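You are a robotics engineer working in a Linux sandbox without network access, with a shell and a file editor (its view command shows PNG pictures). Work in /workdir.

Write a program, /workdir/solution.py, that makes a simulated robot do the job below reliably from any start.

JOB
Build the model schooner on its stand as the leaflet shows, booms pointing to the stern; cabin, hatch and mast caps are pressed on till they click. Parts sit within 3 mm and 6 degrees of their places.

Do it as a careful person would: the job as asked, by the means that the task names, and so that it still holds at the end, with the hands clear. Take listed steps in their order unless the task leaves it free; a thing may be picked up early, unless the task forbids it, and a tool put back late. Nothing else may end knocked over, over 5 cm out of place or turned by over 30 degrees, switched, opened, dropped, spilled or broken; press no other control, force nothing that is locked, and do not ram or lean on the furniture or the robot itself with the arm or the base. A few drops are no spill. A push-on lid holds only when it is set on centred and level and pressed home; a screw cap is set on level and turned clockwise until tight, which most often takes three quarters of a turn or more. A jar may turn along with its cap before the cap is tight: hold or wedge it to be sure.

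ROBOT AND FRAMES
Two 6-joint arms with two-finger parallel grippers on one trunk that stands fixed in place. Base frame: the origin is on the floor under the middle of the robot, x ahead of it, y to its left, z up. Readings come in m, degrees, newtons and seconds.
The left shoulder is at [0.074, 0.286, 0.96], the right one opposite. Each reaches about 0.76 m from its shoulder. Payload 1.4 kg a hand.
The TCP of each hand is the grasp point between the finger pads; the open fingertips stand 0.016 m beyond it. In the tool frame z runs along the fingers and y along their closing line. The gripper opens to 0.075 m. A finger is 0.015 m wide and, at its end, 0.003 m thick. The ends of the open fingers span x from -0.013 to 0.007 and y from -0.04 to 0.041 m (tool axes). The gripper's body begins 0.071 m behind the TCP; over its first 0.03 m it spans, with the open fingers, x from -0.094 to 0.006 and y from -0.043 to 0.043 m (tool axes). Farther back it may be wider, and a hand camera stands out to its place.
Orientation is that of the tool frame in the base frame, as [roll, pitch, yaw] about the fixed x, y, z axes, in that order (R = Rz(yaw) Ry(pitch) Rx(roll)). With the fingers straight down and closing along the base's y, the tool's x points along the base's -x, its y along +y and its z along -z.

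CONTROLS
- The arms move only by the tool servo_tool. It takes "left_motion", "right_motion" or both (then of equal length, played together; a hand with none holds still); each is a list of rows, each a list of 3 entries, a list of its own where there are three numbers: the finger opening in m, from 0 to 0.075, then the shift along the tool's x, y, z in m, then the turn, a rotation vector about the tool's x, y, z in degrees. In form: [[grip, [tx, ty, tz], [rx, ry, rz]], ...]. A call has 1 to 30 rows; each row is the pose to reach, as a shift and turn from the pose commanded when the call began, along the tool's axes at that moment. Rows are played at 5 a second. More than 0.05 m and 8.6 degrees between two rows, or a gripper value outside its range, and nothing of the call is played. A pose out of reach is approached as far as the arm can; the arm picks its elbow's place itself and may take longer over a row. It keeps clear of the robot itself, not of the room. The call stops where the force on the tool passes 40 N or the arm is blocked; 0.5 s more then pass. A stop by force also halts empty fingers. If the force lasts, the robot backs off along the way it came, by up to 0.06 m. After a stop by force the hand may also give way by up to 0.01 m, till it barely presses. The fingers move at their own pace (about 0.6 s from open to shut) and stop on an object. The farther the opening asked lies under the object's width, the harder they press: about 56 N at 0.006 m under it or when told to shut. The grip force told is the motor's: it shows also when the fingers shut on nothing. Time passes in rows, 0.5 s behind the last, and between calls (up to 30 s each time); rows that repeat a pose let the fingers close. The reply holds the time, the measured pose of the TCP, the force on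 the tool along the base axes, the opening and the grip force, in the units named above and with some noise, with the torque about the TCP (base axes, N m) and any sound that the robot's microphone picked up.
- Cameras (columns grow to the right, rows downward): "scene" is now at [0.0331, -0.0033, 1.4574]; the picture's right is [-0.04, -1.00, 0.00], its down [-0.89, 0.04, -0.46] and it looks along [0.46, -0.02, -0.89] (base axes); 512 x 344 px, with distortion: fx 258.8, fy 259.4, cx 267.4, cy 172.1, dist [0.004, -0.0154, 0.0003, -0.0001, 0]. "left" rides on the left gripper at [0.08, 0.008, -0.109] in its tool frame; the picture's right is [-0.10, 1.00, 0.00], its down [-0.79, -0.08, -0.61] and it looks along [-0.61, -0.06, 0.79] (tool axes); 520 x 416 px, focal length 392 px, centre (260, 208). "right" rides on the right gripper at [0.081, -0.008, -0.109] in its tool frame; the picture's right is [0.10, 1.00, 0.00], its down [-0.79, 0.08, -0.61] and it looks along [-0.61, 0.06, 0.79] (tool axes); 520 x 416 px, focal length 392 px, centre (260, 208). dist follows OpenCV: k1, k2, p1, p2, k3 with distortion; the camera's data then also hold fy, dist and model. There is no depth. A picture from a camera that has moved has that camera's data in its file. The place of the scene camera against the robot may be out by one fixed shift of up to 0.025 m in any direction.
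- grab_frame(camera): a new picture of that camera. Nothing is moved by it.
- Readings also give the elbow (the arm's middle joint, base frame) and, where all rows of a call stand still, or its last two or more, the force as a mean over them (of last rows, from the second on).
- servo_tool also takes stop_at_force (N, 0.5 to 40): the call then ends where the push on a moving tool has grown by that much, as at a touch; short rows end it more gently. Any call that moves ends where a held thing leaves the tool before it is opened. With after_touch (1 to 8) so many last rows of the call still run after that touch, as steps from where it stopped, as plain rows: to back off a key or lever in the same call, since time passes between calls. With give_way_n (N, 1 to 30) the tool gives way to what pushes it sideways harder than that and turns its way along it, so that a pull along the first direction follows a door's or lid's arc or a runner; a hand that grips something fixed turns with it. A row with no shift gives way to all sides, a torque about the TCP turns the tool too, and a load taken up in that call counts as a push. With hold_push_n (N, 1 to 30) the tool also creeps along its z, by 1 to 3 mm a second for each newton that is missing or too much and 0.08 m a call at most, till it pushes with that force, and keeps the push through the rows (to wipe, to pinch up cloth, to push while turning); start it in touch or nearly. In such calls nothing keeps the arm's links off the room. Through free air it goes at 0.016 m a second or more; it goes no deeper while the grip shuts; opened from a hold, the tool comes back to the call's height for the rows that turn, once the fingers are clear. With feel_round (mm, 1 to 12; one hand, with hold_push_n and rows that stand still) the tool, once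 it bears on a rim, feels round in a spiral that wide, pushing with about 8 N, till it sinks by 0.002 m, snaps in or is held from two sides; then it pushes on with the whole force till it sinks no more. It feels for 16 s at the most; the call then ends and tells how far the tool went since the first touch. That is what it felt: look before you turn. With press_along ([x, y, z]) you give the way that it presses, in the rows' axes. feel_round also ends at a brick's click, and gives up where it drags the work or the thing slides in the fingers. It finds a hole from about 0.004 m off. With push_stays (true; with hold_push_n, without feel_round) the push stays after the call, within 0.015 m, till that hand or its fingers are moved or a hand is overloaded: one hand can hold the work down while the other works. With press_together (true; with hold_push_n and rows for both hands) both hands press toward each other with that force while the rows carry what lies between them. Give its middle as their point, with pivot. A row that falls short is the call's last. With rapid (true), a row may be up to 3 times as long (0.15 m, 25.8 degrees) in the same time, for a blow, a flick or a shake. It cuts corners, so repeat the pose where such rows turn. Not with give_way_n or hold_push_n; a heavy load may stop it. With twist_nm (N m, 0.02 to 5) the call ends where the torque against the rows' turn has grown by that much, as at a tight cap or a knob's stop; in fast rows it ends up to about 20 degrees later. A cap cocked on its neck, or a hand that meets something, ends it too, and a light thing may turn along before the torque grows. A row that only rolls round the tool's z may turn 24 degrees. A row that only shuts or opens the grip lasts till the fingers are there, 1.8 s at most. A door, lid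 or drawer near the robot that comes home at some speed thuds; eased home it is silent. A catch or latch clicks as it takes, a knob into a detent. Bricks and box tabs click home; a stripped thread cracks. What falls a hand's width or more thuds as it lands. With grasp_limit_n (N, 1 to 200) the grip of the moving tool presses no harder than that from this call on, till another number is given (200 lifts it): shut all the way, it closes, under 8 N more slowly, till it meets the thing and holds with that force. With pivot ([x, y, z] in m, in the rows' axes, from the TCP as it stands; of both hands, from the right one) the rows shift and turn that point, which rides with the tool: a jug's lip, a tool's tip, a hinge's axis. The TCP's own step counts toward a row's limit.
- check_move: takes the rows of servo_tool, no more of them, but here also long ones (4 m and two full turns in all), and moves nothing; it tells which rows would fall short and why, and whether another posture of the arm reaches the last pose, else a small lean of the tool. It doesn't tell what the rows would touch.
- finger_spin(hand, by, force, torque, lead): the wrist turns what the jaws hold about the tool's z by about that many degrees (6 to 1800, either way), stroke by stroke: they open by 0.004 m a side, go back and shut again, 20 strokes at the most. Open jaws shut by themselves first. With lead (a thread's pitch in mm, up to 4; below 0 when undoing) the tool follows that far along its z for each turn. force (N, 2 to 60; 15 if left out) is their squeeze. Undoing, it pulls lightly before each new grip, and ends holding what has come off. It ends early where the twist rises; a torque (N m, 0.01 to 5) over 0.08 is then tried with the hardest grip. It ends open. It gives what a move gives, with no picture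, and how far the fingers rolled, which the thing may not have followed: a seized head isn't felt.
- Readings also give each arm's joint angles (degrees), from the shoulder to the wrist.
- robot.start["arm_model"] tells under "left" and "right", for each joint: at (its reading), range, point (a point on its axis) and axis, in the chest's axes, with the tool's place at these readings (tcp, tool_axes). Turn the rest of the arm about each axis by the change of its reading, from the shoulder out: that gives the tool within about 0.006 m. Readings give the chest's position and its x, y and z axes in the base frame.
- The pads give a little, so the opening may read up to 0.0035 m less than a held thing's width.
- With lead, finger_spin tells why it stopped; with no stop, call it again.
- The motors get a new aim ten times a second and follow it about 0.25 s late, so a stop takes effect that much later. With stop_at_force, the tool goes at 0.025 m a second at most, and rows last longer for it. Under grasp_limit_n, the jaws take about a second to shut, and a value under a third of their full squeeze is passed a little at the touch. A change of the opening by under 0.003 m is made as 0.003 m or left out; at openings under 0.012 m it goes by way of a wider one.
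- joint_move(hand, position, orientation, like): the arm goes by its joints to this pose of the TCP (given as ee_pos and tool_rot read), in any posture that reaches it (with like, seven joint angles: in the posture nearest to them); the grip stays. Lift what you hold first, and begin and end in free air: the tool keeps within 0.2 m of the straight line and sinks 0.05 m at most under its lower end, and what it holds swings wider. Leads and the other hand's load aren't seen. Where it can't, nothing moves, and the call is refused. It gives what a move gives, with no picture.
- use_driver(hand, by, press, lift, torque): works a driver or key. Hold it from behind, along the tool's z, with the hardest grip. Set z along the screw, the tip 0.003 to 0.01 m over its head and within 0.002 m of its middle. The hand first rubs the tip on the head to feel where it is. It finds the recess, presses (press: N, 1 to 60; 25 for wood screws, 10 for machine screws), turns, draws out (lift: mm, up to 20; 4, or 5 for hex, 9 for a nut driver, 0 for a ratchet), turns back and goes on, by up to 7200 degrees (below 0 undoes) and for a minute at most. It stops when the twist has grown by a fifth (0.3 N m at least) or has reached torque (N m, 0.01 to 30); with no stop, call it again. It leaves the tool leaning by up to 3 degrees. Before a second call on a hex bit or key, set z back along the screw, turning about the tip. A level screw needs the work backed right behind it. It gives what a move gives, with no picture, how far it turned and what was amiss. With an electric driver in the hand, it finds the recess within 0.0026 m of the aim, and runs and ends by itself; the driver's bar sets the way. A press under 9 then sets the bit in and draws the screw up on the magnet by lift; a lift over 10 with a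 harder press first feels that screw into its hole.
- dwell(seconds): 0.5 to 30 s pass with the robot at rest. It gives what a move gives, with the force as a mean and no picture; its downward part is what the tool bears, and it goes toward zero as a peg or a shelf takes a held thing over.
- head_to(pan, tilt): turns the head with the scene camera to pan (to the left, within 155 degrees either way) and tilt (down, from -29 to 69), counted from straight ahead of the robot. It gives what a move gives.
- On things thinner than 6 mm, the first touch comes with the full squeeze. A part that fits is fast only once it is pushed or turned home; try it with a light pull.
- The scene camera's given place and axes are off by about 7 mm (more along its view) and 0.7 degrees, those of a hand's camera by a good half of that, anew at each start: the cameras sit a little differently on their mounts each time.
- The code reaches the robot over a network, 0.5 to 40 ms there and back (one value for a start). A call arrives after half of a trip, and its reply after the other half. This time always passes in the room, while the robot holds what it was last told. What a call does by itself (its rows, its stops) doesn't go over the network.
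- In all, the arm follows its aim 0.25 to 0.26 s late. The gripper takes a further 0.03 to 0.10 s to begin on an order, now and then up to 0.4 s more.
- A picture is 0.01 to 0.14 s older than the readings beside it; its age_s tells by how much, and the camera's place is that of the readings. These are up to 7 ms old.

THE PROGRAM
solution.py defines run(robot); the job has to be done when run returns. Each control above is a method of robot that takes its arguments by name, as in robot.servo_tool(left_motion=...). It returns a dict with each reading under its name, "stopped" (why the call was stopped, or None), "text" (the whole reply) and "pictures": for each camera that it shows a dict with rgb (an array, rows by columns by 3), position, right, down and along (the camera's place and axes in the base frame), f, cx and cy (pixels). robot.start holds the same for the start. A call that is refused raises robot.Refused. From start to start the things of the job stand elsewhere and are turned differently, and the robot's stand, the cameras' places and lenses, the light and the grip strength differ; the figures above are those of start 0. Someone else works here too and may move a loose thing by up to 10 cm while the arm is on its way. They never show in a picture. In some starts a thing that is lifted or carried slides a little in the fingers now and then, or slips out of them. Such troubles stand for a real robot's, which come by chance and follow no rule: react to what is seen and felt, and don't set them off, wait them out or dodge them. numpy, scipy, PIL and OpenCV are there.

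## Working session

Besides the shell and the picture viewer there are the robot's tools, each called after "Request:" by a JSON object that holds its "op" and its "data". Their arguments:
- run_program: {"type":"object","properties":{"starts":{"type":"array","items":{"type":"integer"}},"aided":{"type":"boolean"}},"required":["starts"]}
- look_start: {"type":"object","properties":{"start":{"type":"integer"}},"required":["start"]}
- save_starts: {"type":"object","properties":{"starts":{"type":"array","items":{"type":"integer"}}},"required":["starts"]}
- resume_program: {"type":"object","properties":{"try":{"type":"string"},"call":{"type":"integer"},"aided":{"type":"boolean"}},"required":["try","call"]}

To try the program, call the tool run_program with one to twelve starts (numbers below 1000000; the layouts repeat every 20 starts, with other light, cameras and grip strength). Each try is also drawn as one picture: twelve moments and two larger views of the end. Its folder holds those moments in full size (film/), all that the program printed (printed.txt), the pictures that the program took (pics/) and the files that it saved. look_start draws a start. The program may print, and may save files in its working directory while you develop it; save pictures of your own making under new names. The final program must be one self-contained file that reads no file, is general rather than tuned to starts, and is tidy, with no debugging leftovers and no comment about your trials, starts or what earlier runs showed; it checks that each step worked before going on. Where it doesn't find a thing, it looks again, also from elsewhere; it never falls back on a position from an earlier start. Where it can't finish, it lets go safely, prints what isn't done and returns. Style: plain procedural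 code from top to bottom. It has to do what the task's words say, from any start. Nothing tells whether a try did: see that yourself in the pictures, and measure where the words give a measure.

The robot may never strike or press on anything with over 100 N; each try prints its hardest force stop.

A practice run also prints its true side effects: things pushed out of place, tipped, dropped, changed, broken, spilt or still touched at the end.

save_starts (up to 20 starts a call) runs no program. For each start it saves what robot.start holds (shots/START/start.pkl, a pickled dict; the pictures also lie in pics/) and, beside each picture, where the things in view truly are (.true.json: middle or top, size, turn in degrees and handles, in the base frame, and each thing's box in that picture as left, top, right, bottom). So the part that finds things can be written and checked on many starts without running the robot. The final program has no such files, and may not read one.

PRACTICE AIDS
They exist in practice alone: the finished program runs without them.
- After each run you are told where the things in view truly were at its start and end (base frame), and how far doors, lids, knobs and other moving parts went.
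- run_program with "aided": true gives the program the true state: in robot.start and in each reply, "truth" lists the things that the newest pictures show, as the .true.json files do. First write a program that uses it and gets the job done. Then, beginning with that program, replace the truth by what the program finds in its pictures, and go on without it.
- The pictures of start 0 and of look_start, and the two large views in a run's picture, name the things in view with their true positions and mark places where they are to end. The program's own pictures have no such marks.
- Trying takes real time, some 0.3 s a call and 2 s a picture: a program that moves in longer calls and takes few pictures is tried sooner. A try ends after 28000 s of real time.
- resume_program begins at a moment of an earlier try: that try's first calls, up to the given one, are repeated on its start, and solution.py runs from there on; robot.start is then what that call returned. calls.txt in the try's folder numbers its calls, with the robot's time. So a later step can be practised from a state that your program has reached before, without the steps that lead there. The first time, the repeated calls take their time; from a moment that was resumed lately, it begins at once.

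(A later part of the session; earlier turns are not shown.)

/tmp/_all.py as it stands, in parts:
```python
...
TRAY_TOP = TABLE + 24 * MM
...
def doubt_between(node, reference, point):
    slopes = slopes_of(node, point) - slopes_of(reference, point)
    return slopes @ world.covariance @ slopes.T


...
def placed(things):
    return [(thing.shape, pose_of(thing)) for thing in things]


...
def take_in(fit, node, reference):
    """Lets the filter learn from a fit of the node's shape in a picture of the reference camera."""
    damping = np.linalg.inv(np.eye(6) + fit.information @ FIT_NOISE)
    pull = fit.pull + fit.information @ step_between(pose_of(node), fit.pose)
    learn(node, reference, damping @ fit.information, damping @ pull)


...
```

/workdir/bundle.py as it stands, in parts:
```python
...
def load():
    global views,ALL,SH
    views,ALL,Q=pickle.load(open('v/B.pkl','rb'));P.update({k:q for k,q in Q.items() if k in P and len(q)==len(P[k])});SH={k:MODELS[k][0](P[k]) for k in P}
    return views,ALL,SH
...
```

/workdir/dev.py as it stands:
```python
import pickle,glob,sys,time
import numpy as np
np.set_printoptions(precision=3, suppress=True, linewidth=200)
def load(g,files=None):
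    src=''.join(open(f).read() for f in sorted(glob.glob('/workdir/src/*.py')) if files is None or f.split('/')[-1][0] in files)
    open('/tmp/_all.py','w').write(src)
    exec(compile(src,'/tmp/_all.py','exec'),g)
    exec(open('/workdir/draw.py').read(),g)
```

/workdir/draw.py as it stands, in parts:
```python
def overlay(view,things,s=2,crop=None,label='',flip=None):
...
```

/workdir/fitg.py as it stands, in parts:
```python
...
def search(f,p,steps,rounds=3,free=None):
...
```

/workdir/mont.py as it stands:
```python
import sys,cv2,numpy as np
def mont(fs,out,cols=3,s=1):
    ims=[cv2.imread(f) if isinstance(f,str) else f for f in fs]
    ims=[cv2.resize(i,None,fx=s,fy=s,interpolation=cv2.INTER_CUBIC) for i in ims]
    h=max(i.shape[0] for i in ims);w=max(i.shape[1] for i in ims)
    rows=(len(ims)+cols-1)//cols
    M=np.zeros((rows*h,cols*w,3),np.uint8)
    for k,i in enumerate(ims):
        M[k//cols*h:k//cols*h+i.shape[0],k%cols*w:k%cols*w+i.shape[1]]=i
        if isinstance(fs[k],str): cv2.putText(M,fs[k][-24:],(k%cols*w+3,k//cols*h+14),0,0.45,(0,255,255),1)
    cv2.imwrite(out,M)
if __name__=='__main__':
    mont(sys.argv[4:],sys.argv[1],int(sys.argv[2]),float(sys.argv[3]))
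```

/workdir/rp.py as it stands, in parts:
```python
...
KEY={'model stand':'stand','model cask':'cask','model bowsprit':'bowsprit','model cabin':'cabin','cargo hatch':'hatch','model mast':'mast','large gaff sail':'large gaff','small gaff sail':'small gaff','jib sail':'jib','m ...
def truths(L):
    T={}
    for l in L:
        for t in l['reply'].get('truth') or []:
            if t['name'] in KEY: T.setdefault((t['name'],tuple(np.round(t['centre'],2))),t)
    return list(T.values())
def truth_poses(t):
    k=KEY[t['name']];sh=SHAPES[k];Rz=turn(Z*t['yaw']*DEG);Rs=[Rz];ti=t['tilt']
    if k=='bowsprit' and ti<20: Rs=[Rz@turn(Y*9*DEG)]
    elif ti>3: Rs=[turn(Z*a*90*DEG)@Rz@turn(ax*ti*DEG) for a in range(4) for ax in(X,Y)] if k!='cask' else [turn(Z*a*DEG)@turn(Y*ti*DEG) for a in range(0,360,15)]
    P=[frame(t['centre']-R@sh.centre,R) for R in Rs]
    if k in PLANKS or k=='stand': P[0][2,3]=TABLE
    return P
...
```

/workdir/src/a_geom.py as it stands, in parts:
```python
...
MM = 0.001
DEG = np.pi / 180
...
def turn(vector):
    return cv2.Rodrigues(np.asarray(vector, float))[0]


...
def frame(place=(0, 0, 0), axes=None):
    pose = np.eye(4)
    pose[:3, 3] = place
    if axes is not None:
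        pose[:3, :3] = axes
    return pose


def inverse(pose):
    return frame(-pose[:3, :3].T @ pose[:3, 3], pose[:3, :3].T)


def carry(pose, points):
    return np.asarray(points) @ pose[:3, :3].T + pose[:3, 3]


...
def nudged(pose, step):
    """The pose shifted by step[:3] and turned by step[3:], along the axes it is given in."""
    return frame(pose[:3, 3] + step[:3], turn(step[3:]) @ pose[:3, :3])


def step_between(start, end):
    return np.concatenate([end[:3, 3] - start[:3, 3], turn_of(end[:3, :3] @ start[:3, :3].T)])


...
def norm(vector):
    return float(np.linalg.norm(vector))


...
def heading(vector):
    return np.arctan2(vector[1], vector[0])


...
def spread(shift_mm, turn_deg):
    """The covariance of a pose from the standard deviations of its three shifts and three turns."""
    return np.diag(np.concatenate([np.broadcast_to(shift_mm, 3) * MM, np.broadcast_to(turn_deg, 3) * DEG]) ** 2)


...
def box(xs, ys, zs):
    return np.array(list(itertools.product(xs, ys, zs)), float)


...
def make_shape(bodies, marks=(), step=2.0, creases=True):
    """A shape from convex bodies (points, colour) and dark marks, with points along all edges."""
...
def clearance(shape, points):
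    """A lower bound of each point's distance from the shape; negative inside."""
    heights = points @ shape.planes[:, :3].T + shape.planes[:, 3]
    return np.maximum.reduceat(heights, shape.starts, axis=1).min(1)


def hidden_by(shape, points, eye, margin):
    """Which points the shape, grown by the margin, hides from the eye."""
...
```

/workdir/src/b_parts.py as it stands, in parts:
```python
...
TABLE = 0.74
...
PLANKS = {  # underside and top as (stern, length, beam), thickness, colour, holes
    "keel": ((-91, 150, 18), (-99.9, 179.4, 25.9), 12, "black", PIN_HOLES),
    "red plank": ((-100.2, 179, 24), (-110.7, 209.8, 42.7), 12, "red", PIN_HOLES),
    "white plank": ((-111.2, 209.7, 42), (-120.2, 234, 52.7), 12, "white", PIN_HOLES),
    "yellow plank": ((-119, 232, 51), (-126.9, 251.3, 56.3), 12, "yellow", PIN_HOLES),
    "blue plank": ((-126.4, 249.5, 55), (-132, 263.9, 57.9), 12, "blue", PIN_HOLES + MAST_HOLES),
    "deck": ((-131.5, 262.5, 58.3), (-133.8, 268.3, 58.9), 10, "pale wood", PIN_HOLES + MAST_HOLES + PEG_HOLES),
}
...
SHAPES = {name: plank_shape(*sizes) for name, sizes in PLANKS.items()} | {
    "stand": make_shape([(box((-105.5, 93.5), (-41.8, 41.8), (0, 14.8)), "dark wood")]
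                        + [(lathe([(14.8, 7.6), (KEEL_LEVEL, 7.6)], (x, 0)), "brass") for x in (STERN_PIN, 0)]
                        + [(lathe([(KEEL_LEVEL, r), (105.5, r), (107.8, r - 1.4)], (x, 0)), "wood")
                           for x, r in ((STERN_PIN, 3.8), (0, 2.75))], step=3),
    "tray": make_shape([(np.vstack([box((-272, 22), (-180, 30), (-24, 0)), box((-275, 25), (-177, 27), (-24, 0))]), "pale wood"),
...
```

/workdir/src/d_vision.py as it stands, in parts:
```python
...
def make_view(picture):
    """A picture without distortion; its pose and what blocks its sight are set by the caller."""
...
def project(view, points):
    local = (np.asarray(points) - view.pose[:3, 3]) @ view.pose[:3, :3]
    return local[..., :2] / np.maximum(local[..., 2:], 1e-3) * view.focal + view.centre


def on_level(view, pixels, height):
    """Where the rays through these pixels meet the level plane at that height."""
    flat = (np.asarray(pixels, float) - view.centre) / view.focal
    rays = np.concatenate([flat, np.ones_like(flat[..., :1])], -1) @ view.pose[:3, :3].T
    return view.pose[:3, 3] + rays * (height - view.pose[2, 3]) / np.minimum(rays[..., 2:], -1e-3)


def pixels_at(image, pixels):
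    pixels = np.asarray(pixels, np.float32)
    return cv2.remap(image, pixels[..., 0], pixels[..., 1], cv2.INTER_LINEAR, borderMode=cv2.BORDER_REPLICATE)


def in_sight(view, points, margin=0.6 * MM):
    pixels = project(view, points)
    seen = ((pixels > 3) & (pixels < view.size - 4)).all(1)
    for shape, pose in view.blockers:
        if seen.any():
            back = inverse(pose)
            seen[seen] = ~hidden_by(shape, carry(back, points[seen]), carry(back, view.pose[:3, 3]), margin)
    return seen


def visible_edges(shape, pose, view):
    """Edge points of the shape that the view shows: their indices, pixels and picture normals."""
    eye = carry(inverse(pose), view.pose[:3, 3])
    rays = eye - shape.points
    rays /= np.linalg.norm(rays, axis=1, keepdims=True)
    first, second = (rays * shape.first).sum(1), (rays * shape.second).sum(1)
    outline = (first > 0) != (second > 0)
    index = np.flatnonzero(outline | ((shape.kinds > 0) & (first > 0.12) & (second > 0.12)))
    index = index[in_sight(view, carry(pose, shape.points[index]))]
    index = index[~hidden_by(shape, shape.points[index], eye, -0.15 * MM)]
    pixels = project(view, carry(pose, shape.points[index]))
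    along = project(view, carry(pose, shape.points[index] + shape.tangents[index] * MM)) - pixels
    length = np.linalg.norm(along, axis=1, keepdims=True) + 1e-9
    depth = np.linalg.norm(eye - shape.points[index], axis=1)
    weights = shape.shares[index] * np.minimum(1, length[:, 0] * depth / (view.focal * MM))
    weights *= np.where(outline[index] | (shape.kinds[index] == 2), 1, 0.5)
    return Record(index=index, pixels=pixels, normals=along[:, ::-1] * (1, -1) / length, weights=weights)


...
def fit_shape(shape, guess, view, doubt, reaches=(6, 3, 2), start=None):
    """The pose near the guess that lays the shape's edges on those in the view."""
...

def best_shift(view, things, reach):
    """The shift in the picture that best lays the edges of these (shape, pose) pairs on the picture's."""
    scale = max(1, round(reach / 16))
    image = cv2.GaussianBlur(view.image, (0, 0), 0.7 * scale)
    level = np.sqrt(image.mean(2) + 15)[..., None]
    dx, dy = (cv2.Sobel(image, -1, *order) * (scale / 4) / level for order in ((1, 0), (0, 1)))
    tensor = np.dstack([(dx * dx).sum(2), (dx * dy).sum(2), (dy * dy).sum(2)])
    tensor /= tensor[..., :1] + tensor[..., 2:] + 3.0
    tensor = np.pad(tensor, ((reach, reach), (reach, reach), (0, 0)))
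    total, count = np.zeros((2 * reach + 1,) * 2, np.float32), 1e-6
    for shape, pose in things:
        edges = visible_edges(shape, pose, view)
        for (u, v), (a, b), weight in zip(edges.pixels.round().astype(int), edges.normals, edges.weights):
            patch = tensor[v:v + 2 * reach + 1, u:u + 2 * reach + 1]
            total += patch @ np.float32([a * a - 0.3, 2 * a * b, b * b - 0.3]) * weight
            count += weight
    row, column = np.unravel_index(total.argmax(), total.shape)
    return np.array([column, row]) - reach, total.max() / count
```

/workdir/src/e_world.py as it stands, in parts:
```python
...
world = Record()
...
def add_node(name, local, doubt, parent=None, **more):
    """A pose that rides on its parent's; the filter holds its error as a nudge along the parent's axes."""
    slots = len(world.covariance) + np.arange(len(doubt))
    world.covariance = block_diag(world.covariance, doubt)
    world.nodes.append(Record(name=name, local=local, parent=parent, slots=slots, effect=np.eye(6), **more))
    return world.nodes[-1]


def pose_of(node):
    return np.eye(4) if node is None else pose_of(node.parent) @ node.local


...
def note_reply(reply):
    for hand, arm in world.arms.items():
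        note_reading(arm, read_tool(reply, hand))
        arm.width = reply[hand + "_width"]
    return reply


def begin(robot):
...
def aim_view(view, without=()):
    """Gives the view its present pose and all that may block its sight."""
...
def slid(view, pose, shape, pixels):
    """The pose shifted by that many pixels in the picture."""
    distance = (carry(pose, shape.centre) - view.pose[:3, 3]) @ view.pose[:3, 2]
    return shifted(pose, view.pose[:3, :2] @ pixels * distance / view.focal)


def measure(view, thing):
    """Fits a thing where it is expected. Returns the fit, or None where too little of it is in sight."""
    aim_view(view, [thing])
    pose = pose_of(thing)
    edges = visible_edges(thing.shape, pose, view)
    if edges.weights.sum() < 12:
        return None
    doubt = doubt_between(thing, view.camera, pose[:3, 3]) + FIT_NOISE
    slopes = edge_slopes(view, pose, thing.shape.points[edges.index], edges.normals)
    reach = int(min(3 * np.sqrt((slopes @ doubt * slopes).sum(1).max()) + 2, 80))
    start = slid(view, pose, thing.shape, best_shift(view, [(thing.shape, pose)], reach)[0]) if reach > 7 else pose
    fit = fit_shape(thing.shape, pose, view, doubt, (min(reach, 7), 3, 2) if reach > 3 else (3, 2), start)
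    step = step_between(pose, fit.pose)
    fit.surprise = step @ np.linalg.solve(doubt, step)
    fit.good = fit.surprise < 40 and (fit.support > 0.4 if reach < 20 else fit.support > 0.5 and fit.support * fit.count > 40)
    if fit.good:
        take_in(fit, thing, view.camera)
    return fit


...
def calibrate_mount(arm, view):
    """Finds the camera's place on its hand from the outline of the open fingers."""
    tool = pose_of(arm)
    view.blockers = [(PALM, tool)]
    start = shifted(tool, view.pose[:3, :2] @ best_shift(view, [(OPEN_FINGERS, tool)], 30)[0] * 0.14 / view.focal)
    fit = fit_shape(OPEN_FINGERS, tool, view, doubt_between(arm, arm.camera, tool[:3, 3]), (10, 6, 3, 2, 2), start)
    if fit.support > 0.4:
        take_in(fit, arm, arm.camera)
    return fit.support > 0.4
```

```bash
cd /workdir && python - <<'E'
s=open('src/d_vision.py').read()
a=s.index('def in_sight');b=s.index('def visible_edges')
s=s[:a]+'''def in_the_way(view, points):
    """The blockers that may come between the camera and these points."""
    if not view.blockers or not len(points):
        return []
    middle, eye = points.mean(0), view.pose[:3, 3]
    centres = np.array([pose[:3, :3] @ shape.centre + pose[:3, 3] for shape, pose in view.blockers]) - eye
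    along = np.clip(centres @ (middle - eye) / norm(middle - eye) ** 2, 0, 1)
    aside = np.linalg.norm(centres - along[:, None] * (middle - eye), axis=1) - np.linalg.norm(points - middle, axis=1).max()
    return [blocker for blocker, distance in zip(view.blockers, aside) if distance < blocker[0].radius + 0.01]


def in_sight(view, points, margin=0.6 * MM):
    pixels = project(view, points)
    seen = ((pixels > 3) & (pixels < view.size - 4)).all(1)
    for shape, pose in in_the_way(view, points[seen]):
        if seen.any():
            back = inverse(pose)
            seen[seen] = ~hidden_by(shape, carry(back, points[seen]), carry(back, view.pose[:3, 3]), margin)
    return seen


'''+s[b:]
a=s.index('def best_shift')
s=s[:a]+'''def edge_field(image, blur):
    """For each pixel how strongly an edge runs in which direction, as three numbers."""
    image = cv2.GaussianBlur(image, (0, 0), 0.7 * blur)
    level = np.sqrt(image.mean(2) + 15)[..., None]
    dx, dy = (cv2.Sobel(image, -1, *order) * (blur / 4) / level for order in ((1, 0), (0, 1)))
    field = np.dstack([(dx * dx).sum(2), (dx * dy).sum(2), (dy * dy).sum(2)])
    return field / (field[..., :1] + field[..., 2:] + 3.0)


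def windows(field, reach):
    """The square round each pixel of the field."""
    padded = np.pad(np.atleast_3d(field), ((reach, reach), (reach, reach), (0, 0)))
    return np.lib.stride_tricks.sliding_window_view(padded, (2 * reach + 1,) * 2, axis=(0, 1))


def edge_scores(squares, edges):
    """How much edge is found under these edge points, for each shift of them."""
    (u, v), (a, b) = edges.pixels.round().astype(int).T, edges.normals.T
    return np.tensordot(np.float32([a * a - 0.3, 2 * a * b, b * b - 0.3] * edges.weights).T, squares[v, u], 2)


def peak_of(scores):
    return np.array(np.unravel_index(scores.argmax(), scores.shape)[::-1])


def best_shift(view, things, reach):
    """The shift in the picture that best lays the edges of these (shape, pose) pairs on the picture's."""
    squares = windows(edge_field(view.image, max(1, reach / 16)), reach)
    return peak_of(sum(edge_scores(squares, visible_edges(shape, pose, view)) for shape, pose in things)) - reach


PALETTE = {  # logarithms of red over green, of green over blue and of the brightness; how much the saturation varies
    "black": (0.05, 0.05, 4.5, 0), "red": (0.8, 0.11, 4.74, 0.2), "white": (0.05, 0.09, 5.35, 0),
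    "yellow": (0.19, 1.15, 4.96, 0.2), "blue": (-0.28, -0.42, 4.7, 0.25), "green": (-0.42, 0.52, 4.76, 0.2),
    "pale wood": (0.23, 0.46, 4.97, 0.05), "wood": (0.44, 0.55, 4.6, 0.15), "dark wood": (0.41, 0.31, 4.2, 0.15),
    "brass": (0.35, 0.95, 4.7, 0.22), "cloth": (0.07, 0.14, 5.25, 0), "table": (0.22, 0.3, 4.73, 0.05)}


def likeness(pixels, colour):
    """How well these pixels go with a colour in any light, from 0 to 1."""
    red, green, blue = np.moveaxis(np.log(pixels + 12), -1, 0)
    *mean, varies = PALETTE[colour]
    ways = np.array([(0.05, 0.08, -0.42), (varies * mean[0], varies * mean[1], 0)])
    off = np.stack([red - green, green - blue, (red + green + blue) / 3], -1) - mean - 0.5 * ways[0]
    return np.exp(-(off @ np.linalg.inv(np.diag([0.06, 0.07, 0.2]) ** 2 + ways.T @ ways) * off).sum(-1) / 2)


def colour_share(pixels, colour):
    """How sure it is that these pixels have that colour and don't show the table or the tray."""
    own = likeness(pixels, colour)
    return np.float32(own / (own + 0.02 + sum(likeness(pixels, other) for other in ("table", "pale wood") if other != colour)))


def visible_skin(shape, pose, view):
    """The pixels of surface points that the view shows, and their colours."""
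    eye = carry(inverse(pose), view.pose[:3, 3])
    rays = eye - shape.skin[:, :3]
    facing = (rays * shape.skin[:, 3:6]).sum(1) / np.linalg.norm(rays, axis=1)
    skin = shape.skin[facing > 0.15 + 0.7 * (np.arange(len(rays)) * 0.618 % 1)]
    skin = skin[in_sight(view, carry(pose, skin[:, :3])) & ~hidden_by(shape, skin[:, :3], eye, -0.15 * MM)]
    return project(view, carry(pose, skin[:, :3])), np.array([solid.colour for solid in shape.solids])[skin[:, 6].astype(int)]


def tint(shape, pose, view):
    """The share of the shape's surface that has its colour in the view."""
    pixels, colours = visible_skin(shape, pose, view)
    shares = [colour_share(pixels_at(view.image, pixels[colours == colour][None]), colour).sum() for colour in set(colours)]
    return sum(shares) / max(len(pixels), 1)


'''
open('src/d_vision.py','w').write(s)
s=open('src/e_world.py').read()
s=s.replace("reach)[0]) if","reach)) if").replace("30)[0] * 0.14","30) * 0.14")
open('src/e_world.py','w').write(s)
s=open('src/b_parts.py').read()
s=s.rstrip()+'''
SHAPES["leaflet"] = make_shape([(box((0, 4), (-215, 215), (0, 300)) @ turn(Y * 25 * DEG).T, "white")], step=10)
RESTS = {  # the ways a part lies on a flat top besides upright, as turns in degrees
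    "cask": [(0, 96, 0), (180, 0, 0)], "cap": [(0, 90, 0), (180, 0, 0)], "helm": [(0, 90, 0), (0, -90, 0)],
    "bowsprit": [(0, 9, 0), (90, 0, 0), (-90, 0, 0), (180, 0, 0)], "mast": [(0, 91.5, 0)],
    "cabin": [(86, 0, 0), (0, 86, 0), (180, 0, 0)], "hatch": [(84, 0, 0), (0, 84, 0), (180, 0, 0)],
    "jib": [(93, 0, 0), (-93, 0, 0)], "small gaff": [(90, 0, 0), (-90, 0, 0)], "large gaff": [(90, 0, 0), (-90, 0, 0)]}
NEVER_UPRIGHT = ("helm", "bowsprit", "mast", "jib")
ROUND = ("cask", "cap", "mast")


def rests_of(name):
    return [turn(np.array(rest) * DEG) for rest in [(0, 0, 0)] * (name not in NEVER_UPRIGHT) + RESTS.get(name, [])]


def resting(name, axes, place):
    """The pose of a part, turned that way, whose middle is over this place on a flat top."""
    shape = SHAPES[name]
    return frame(place - (*(axes @ shape.centre)[:2], (shape.corners @ axes[2]).min()), axes)


'''
open('src/b_parts.py','w').write(s)
E
cat > src/g_find.py <<'E'
# ---------------------------------------------------------------- finding things

AREA = np.array([(0.14, -0.72), (0.88, 0.72)])


def level_view(view, pitch):
    """The view as if it looked straight down, with that much of the table to a pixel."""
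    eye = view.pose[:3, 3]
    level = Record(pose=frame(eye, np.diag([1, -1, -1])), focal=(eye[2] - TABLE) / pitch, blockers=view.blockers,
                   centre=np.array([eye[0] - AREA[0, 0], AREA[1, 1] - eye[1]]) / pitch, size=(np.ptp(AREA, axis=0) / pitch).astype(int))
    places = on_level(level, np.dstack(np.meshgrid(*map(np.arange, level.size))), TABLE)
    pixels = project(view, places)
    level.image = pixels_at(view.image, pixels)
    level.shown = ((pixels > 0) & (pixels < view.size)).all(2)
    return level


def ground_at(view, pixel, height):
    """The place on the table, or on a flat top, under what shows in this pixel from that height over it."""
    for thing in sorted(world.things, key=lambda thing: -pose_of(thing)[2, 3]):
        if thing.name in (*PLANKS, "tray", "stand"):
            pose = pose_of(thing)
            top = carry(pose, thing.shape.solids[0].points)[:, 2].max()
            place = on_level(view, pixel, top + height) - Z * height
            if clearance(thing.shape, carry(inverse(pose), [place - Z * MM]))[0] < 0:
                return place
    return on_level(view, pixel, TABLE + height) - Z * height


def unexplained(view):
    """Which pixels show neither the robot nor a known thing that stands out from the table."""
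    free = view.shown.astype(np.uint8)
    for shape, pose in view.blockers:
        for solid in shape.solids:
            points = carry(pose, solid.points)
            if solid.colour != "pale wood" and points[:, 2].max() < view.pose[2, 3] - 0.02:
                cv2.fillConvexPoly(free, cv2.convexHull(project(view, points).round().astype(np.int32)), 0)
    return cv2.erode(free, np.ones((3, 3)))


def rated(name, pose, view, doubt, reaches=(3, 2, 2)):
    """A fit of a thing near this pose, with a score for its edges and its colours."""
    fit = fit_shape(SHAPES[name], pose, view, doubt, reaches)
    fit.name, fit.tint = name, tint(SHAPES[name], fit.pose, view)
    fit.score = fit.support * fit.count / (fit.count + 4) + 0.4 * fit.tint
    return fit


def likely_poses(level, name, pixel, reach, rests, keep=4):
    """The resting poses near a pixel of a level view whose edges and colours go best with it."""
    shape, found = SHAPES[name], []
    squares = windows(level.edges, reach)
    colours = {colour: windows(share, reach) for colour, share in level.shares.items()}
    pitch = (level.pose[2, 3] - TABLE) / level.focal
    for rest in rests:
        upright = abs(rest[2, 2]) > 0.999
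        count = 1 if name in ROUND and upright else int(np.clip(2.2 * shape.radius / pitch, 24, 90))
        place = ground_at(level, pixel, np.ptp(shape.solids[0].points @ rest[2]) * 0.7)
        for yaw in np.arange(count) * 2 * np.pi / count:
            pose = resting(name, turn(Z * yaw) @ rest, place)
            edges = visible_edges(shape, pose, level)
            pixels, names = (values[::1 + len(values) // 60] for values in visible_skin(shape, pose, level))
            if len(pixels):
                u, v = pixels.round().astype(int).T
                scores = edge_scores(squares, edges) / (edges.weights.sum() + 4) + 0.3 / len(u) * sum(
                    colours[colour][v[names == colour], u[names == colour]].sum((0, 1)) for colour in set(names))
                found.append((scores.max(), len(found), slid(level, pose, shape, peak_of(scores) - reach)))
    return [pose for _, _, pose in sorted(found, reverse=True)[:keep]]


def sightings(view, name, near=None, within=0.15, rests=None, most=3):
    """Fits of all that looks like a thing of this name in the view, the best first."""
    shape = SHAPES[name]
    height = view.pose[2, 3] - TABLE
    pitch = max(1.1 * height / view.focal, shape.radius / 40, 0.6 * MM)
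    level = level_view(view, pitch)
    level.edges = edge_field(level.image, 1.2) * level.shown[..., None]
    level.shares = {solid.colour: colour_share(level.image, solid.colour) * level.shown for solid in shape.solids}
    shares = np.max([level.shares[solid.colour] for solid in shape.solids[:2 if name == "cabin" else 1]], 0)
    width = np.sort(np.ptp(shape.corners, axis=0))[1] / pitch
    heat = cv2.GaussianBlur(shares * unexplained(level), (0, 0), 0.35 * width)
    if near is not None:
        heat *= cv2.circle(np.zeros_like(heat), project(level, near).astype(int), int(within / pitch), 1, -1)
    fits = []
    for _ in range(most):
        pixel = peak_of(heat)
        if heat.max() < 0.15:
            break
        for pose in likely_poses(level, name, pixel, int(0.6 * shape.radius / pitch) + 3, rests or rests_of(name)):
            fits.append(rated(name, pose, view, spread((3, 3, 1), (0.5, 0.5, 6))))
        cv2.circle(heat, pixel, int(0.7 * shape.radius / pitch) + 3, 0, -1)
    return sorted(fits, key=lambda fit: -fit.score)


E
cat > t17.py <<'E'
from rp import *
ims=[]
for s in range(100,112):
    L=pickle.load(open(f'runs/010_start{s}/log.pkl','rb'));begin(Record(start=L[0]['reply']));T=truths(L)
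    i=[i for i,l in enumerate(L) if l.get('tag')=='scene'][0];note_reply(L[i-1]['reply'])
    v=make_view(L[i]['reply']['pictures']['scene']);v.camera=add_node('scene',v.pose,spread(18,.8));aim_view(v);out=[];th=[];t0=time.time()
    for n in ['leaflet','tray','stand',*PLANKS]:
        f=sightings(v,n)
        if not f: out.append(n[:4]+' none');continue
        t=[t for t in T if KEY[t['name']]==n];o=[g.score for g in f if norm(step_between(g.pose,f[0].pose)*(1,1,1,.1,.1,.1))>.03]
        e=step_between(truth_poses(t[0])[0],f[0].pose) if t else np.zeros(6)
        out.append(f"{n[:4]} {f[0].support:.2f}/{f[0].tint:.1f}/{f[0].score-max(o,default=0):.2f}"+('' if norm(e[:2])<.045 and abs(e[5])<.1 else ' BAD'));th.append((SHAPES[n],f[0].pose))
    print(s,round(time.time()-t0),*out,flush=True);ims.append(overlay(v,th,1))
mont(ims,'v/a.png',4)
E
python t17.py
```

```text
100 7 leaf 0.38/0.9/0.04 tray 0.42/0.8/0.02 stan 0.53/0.7/0.13 keel 0.26/0.8/0.02 BAD red  0.62/1.0/0.16 whit 0.35/0.9/0.03 BAD yell 0.65/1.0/0.13 blue 0.64/1.0/0.10 deck 0.21/0.8/0.01 BAD
101 6 leaf 0.39/0.7/0.03 tray 0.60/0.8/0.09 stan 0.63/0.8/0.14 keel 0.23/1.0/0.00 BAD red  0.71/0.9/0.20 whit 0.32/0.8/0.05 BAD yell 0.61/1.0/0.16 blue 0.59/0.9/0.13 deck 0.20/0.9/0.02 BAD
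102 8 leaf 0.38/0.9/0.02 tray 0.63/0.7/0.10 stan 0.74/0.7/0.26 keel 0.26/1.0/0.02 BAD red  0.80/0.9/0.22 whit 0.36/0.9/0.01 BAD yell 0.60/0.9/0.15 blue 0.74/0.9/0.16 deck 0.20/0.9/0.00 BAD
103 9 leaf 0.45/0.7/0.01 tray 0.58/0.7/0.07 stan 0.69/0.8/0.14 keel 0.21/1.0/0.01 BAD red  0.82/1.0/0.27 whit 0.35/0.8/0.00 BAD yell 0.63/1.0/0.09 blue 0.77/0.9/0.17 deck 0.23/0.8/0.01 BAD
104 8 leaf 0.36/0.8/0.04 tray 0.42/0.7/0.03 stan 0.58/0.6/0.09 keel 0.26/0.9/0.01 BAD red  0.75/0.9/0.21 whit 0.35/0.9/0.03 BAD yell 0.68/1.0/0.20 blue 0.63/0.9/0.12 deck 0.22/0.9/0.00 BAD
105 8 leaf 0.39/0.8/0.01 tray 0.51/0.7/0.10 stan 0.60/0.7/0.12 keel 0.29/0.9/0.02 BAD red  0.73/1.0/0.22 whit 0.34/0.9/0.03 BAD yell 0.67/1.0/0.17 blue 0.63/0.9/0.11 deck 0.24/0.9/0.04 BAD
106 10 leaf 0.44/0.8/0.09 tray 0.51/0.8/0.03 stan 0.60/0.7/0.09 keel 0.34/0.8/0.06 BAD red  0.64/1.0/0.15 whit 0.28/0.9/0.01 BAD yell 0.59/0.9/0.14 blue 0.58/0.9/0.08 deck 0.25/0.9/0.01 BAD
107 11 leaf 0.40/0.8/0.06 tray 0.47/0.8/0.05 stan 0.43/0.7/0.06 keel 0.21/1.0/0.00 BAD red  0.52/0.9/0.15 whit 0.30/1.0/0.01 BAD yell 0.68/1.0/0.16 blue 0.64/1.0/0.11 deck 0.21/0.8/0.01 BAD
108 10 leaf 0.35/0.7/0.07 tray 0.56/0.7/0.02 stan 0.63/0.8/0.14 keel 0.21/0.9/0.00 BAD red  0.67/0.8/0.18 whit 0.26/0.9/0.00 BAD yell 0.61/0.1/0.30 blue 0.64/0.8/0.18 deck 0.17/0.9/0.00 BAD
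109 10 leaf 0.42/0.8/0.07 tray 0.51/0.8/0.05 stan 0.41/0.7/0.05 keel 0.25/0.8/0.04 BAD red  0.61/1.0/0.15 whit 0.33/0.9/0.02 BAD yell 0.65/1.0/0.14 blue 0.61/1.0/0.09 deck 0.21/0.9/0.03 BAD
110 9 leaf 0.43/0.6/0.05 tray 0.50/0.8/0.07 stan 0.54/0.8/0.14 keel 0.20/1.0/0.00 BAD red  0.63/0.9/0.16 whit 0.29/0.7/0.02 BAD yell 0.64/1.0/0.14 blue 0.60/0.9/0.08 deck 0.21/0.9/0.07 BAD
111 8 leaf 0.50/0.8/0.13 tray 0.57/0.7/0.04 stan 0.62/0.8/0.11 keel 0.28/0.6/0.00 BAD red  0.71/1.0/0.17 whit 0.35/0.8/0.02 BAD yell 0.73/1.0/0.11 blue 0.56/0.9/0.12 deck 0.24/0.9/0.02 BAD
```

View /workdir/v/a.png

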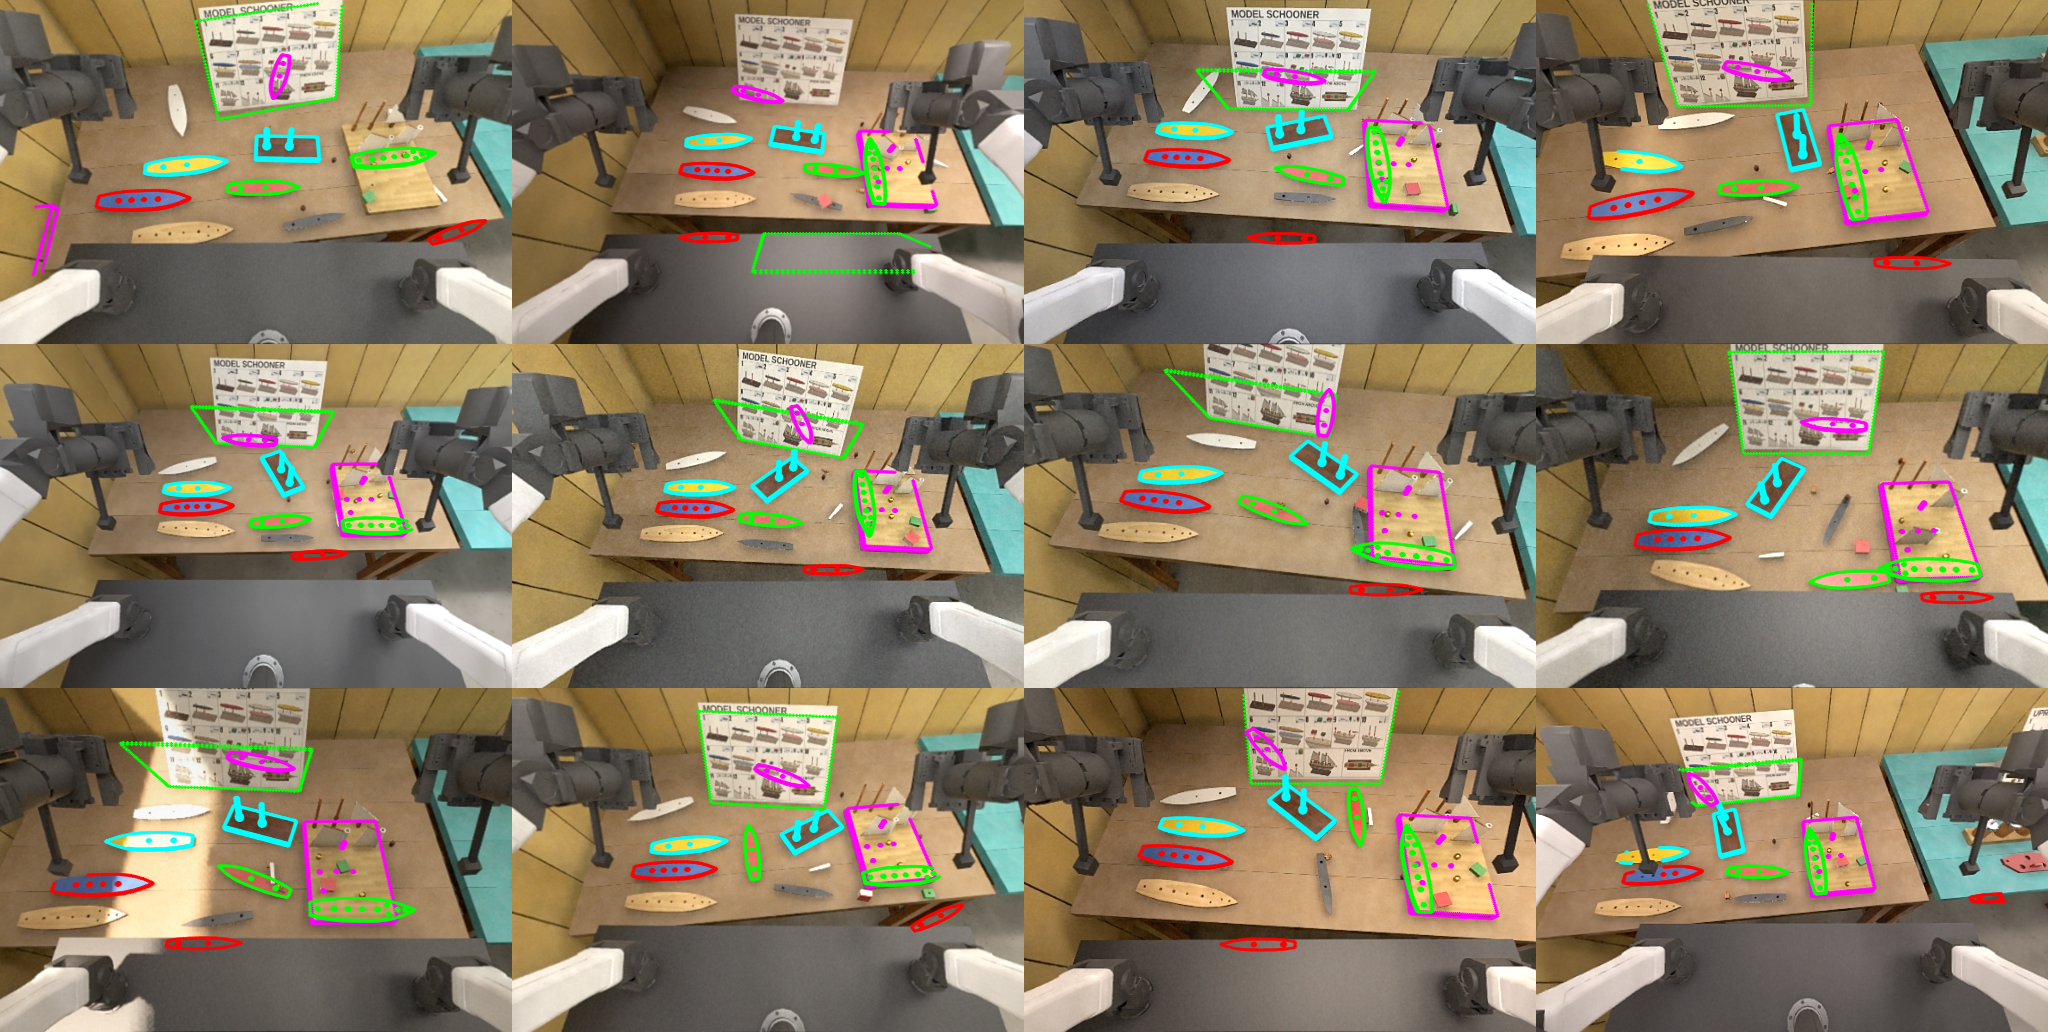

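```bash
cd /workdir && cat > t18.py <<'E'
from rp import *
from fitg import search
A=pickle.load(open('v/S.pkl','rb'))
def B(p):
    W,H,lean,z0=p
    return make_shape([(box((0,1.5),(-W/2,W/2),(0,H))@turn(Y*lean*DEG).T+(0,0,z0),'white')],step=10)
p=[430,300,25,0];S={}
for s in (100,102,104,105,109,111):
    vs=A[s][0][:3]+[v for v in A[s][0][3:] if len(v.fits)>3 and all(f.good for f in v.fits.values())]
    for v in vs: v.blockers=v.own+[(SHAPES[m],q) for m,q in v.things]
    v=vs[0];g=cv2.morphologyEx((colour_share(v.image,'white')>.5).astype(np.uint8),cv2.MORPH_CLOSE,np.ones((9,9)));g[130:]=0;n,lab,st,_=cv2.connectedComponentsWithStats(cv2.morphologyEx(g,cv2.MORPH_OPEN,np.ones((15,15))));k=1+st[1:,4].argmax()
    P=np.argwhere(lab==k)[:,::-1];a,b=on_level(v,[P[(P[:,1]-P[:,0]).argmax()],P[P.sum(1).argmax()]],TABLE);print(s,a,b,norm(a-b))
    S[s]=[vs,frame((a+b)/2,turn(Z*(heading(a-b)-np.pi/2)))]
def joint(sh,vs,pose,r):
    H=np.linalg.inv(spread((10,10,.05),(.02,.02,3)));g=np.zeros(6);fs=[fit_shape(sh,pose,v,spread((5,5,.05),(.02,.02,1)) if r[0]>4 else spread(.3,.02),r) for v in vs]
    for f in fs: H=H+f.information;g=g+f.pull+f.information@step_between(pose,f.pose)
    return nudged(pose,np.linalg.solve(H,g)),sum(f.support*f.count for f in fs)/sum(f.count for f in fs)
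def f(p,r):
    sh=B(p);return np.mean([joint(sh,vs,joint(sh,vs,P,r)[0],(3,))[1] for vs,P in S.values()])
for r,st in(((8,5),[8,15,4,2]),((5,3),[3,5,1,1])):
    for k in range(2):
        for s in S:S[s][1]=joint(B(p),*S[s],r)[0]
    p=search(lambda p:f(p,r),p,st,2)
ims=[]
for s in S:
    vs,P=S[s];P=joint(B(p),vs,P,(5,3))[0];tr=dict(vs[0].things)['tray'];print(s,step_between(np.eye(4),inverse(tr)@P))
    ims+=[overlay(v,[(B(p),P)],.9) for v in (vs[0],max(vs[3:],key=lambda v:len(visible_edges(B(p),P,v).index)))]
mont(ims,'v/a.png',4)
E
python t18.py
```

```text
100 [0.6419 0.1737 0.74  ] [ 0.7013 -0.2496  0.74  ] 0.42747456631503794
102 [0.6557 0.1882 0.74  ] [ 0.6447 -0.2412  0.74  ] 0.429589874521947
104 [0.7676 0.2092 0.74  ] [ 0.7503 -0.2176  0.74  ] 0.4272102192948344
105 [0.7693 0.1743 0.74  ] [ 0.6747 -0.2471  0.74  ] 0.43190564319030145
109 [0.6562 0.2685 0.74  ] [ 0.6319 -0.1565  0.74  ] 0.42570792260302365
111 [0.6716 0.4625 0.74  ] [0.7199 0.0285 0.74  ] 0.4366401187563128
0 0.521 [438.0, 495.0, 29.0, 4.0]
1 0.523 [438.0, 487.5, 29.0, 4.0]
0 0.623 [435.0, 492.5, 30.0, 3.0]
1 0.626 [435.0, 490.0, 29.5, 3.5]
100 [ 0.1506  0.23   -0.0244  0.0034  0.0024  0.0462]
102 [ 0.0714  0.2696 -0.0236 -0.0002  0.0017  0.0482]
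104 [ 0.1518  0.2916 -0.024  -0.0002  0.0004 -0.0724]
105 [ 0.1499  0.2797 -0.0239 -0.002   0.001  -0.1941]
109 [ 0.096   0.2883 -0.0245  0.0021  0.0019 -0.1581]
111 [ 0.1637  0.2451 -0.024   0.0006  0.0003  0.0365]
```

View /workdir/v/a.png

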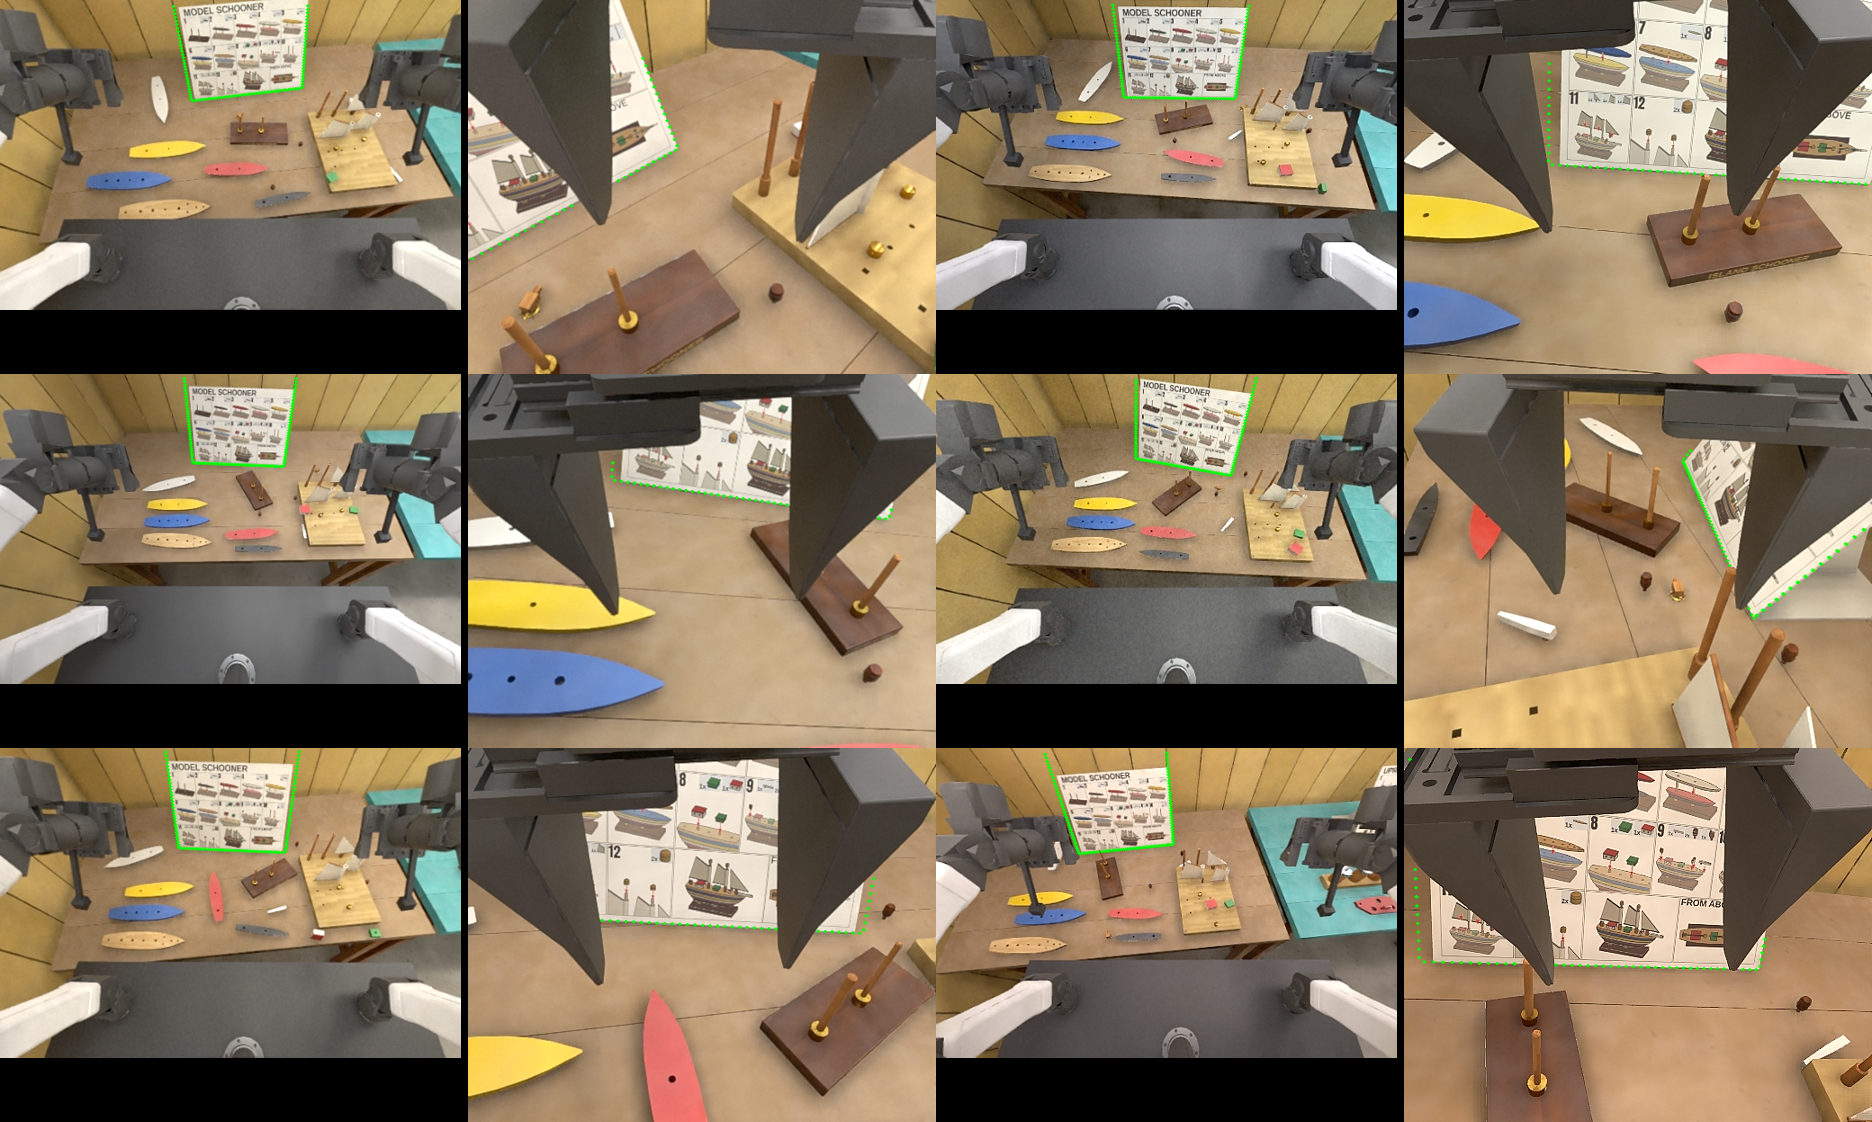

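```bash
cd /workdir && sed -i 's/p=\[430,300,25,0\]/p=[425,345,33,0]/; s/(((8,5),\[8,15,4,2\]),((5,3),\[3,5,1,1\]))/(((6,4),[4,8,2,1]),((4,3),[2,4,1,1]))/' t18.py && python t18.py | sed -n 7,10p && python - <<'E'
s=open('src/g_find.py').read()
a=s.index('def sightings')
s=s[:a]+'''def outline_heat(level, name, shares):
    """For each pixel of a level view, how well a big thing standing there goes with it when turned best."""
    shape, pitch = SHAPES[name], (level.pose[2, 3] - TABLE) / level.focal
    half = int(1.6 * shape.radius / pitch) + 2
    field = np.pad(np.dstack([level.edges, shares]), ((half, half), (half, half), (0, 0)))
    bare = Record(**vars(level) | dict(blockers=[], centre=level.centre + 1000, size=level.size + 2000))
    place = on_level(level, np.argwhere(level.shown).mean(0)[::-1], TABLE)
    heat = 0
    for yaw in np.arange(90) * 4 * DEG:
        pose, kernel = resting(name, turn(Z * yaw), place), np.zeros((2 * half + 1, 2 * half + 1, 4), np.float32)
        edges, skin = visible_edges(shape, pose, bare), visible_skin(shape, pose, bare)[0]
        (u, v), (x, y) = (np.clip(p - project(bare, place) + half + 0.5, 0, 2 * half).astype(int).T for p in (edges.pixels, skin))
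        a, b = edges.normals.T
        np.add.at(kernel[..., :3], (v, u), ([a * a - 0.3, 2 * a * b, b * b - 0.3] * edges.weights).T / edges.weights.sum())
        np.add.at(kernel[..., 3], (y, x), 0.2 / len(skin))
        heat = np.maximum(heat, cv2.matchTemplate(field, kernel, cv2.TM_CCORR))
    return heat


def sightings(view, name, near=None, within=0.15, rests=None, most=3):
    """Fits of all that looks like a thing of this name in the view, the best first."""
    shape = SHAPES[name]
    pitch = max(1.1 * (view.pose[2, 3] - TABLE) / view.focal, shape.radius / 45, 0.6 * MM)
    level = level_view(view, pitch)
    free = unexplained(level)
    level.edges = edge_field(level.image, 1.2) * level.shown[..., None]
    level.shares = {solid.colour: colour_share(level.image, solid.colour) * level.shown for solid in shape.solids}
    shares = free * np.max([level.shares[solid.colour] for solid in shape.solids[:2 if name == "cabin" else 1]], 0)
    if name in BIG:
        heat, reach = outline_heat(level, name, shares), 5
    else:
        width = np.sort(np.ptp(shape.corners, axis=0))[1] / pitch
        heat = cv2.GaussianBlur(shares, (0, 0), 0.35 * width) - 0.8 * cv2.GaussianBlur(shares, (0, 0), 1.5 * width)
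        reach = int(0.6 * shape.radius / pitch) + 3
    if near is not None:
        heat *= cv2.circle(np.zeros_like(heat), project(level, near).astype(int), int(within / pitch), 1, -1)
    fits = []
    for _ in range(most):
        pixel = peak_of(heat)
        if heat.max() < 0.1:
            break
        for pose in likely_poses(level, name, pixel, reach, rests or rests_of(name)):
            fits.append(rated(name, pose, view, doubt_of_resting(view, pose)))
        cv2.circle(heat, pixel, int(min(0.7 * shape.radius, 0.03) / pitch) + 3, 0, -1)
    return sorted(fits, key=lambda fit: -fit.score)


def doubt_of_resting(view, pose):
    return spread((3, 3, 1), (0.5, 0.5, 6)) + doubt_between(None, view.camera, pose[:3, 3])


'''
s=s.replace('''        place = ground_at(level, pixel, np.ptp(shape.solids[0].points @ rest[2]) * 0.7)
''','''        place = on_level(level, pixel, TABLE) if name in BIG else ground_at(level, pixel, np.ptp(shape.solids[0].points @ rest[2]) * 0.7)
''').replace('AREA = ','BIG = ("leaflet", "tray", "stand", *PLANKS)\nAREA = ')
s=s.replace("(0.88, 0.72)","(0.96, 0.72)")
open('src/g_find.py','w').write(s)
s=open('t17.py').read()
s=s.replace("for n in ['leaflet','tray','stand',*PLANKS]:","for n in ['stand','red plank','blue plank','tray','leaflet','keel','yellow plank','deck','white plank']:")
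s=s.replace("th.append((SHAPES[n],f[0].pose))","th.append(add_node(n,f[0].pose,spread((50,50,.05),(.03,.03,10)),shape=SHAPES[n]));th[-1].local[2,3]=TRAY_TOP if n=='tray' else TABLE;th[-1].local[:3,:3]=turn(Z*heading(th[-1].local[:3,0]));take_in(f[0],th[-1],v.camera);world.things=th;aim_view(v)")
s=s.replace("ims.append(overlay(v,th,1))","aim_view(v,th);ims.append(overlay(v,placed(th),1))")
open('t17.py','w').write(s)
E
```

```text
0 0.745 [425.0, 489.0, 31.0, 1.0]
1 0.747 [425.0, 493.0, 31.0, 1.5]
0 0.743 [425.0, 493.0, 31.0, 1.5]
1 0.765 [424.0, 493.0, 30.5, 1.5]
```

```bash
cd /workdir && cat >> t18.py <<'E'
for H in range(290,420,10):
    sh=B([424,H,30.5,1.5]);print(H,round(sum(f.support*f.count for vs,P in S.values() for f in [fit_shape(sh,joint(B(p),vs,P,(5,3))[0],vs[0],spread(.3,.02),(2,))])),end='; ')
E
sed -i 's/    p=search(lambda p:f(p,r),p,st,2)/    pass/; s/p=\[425,345,33,0\]/p=[424,493,30.5,1.5]/' t18.py; python t18.py | tail -1
```

```text
290 488; 300 508; 310 468; 320 469; 330 469; 340 469; 350 470; 360 470; 370 470; 380 470; 390 470; 400 470; 410 470; 
```

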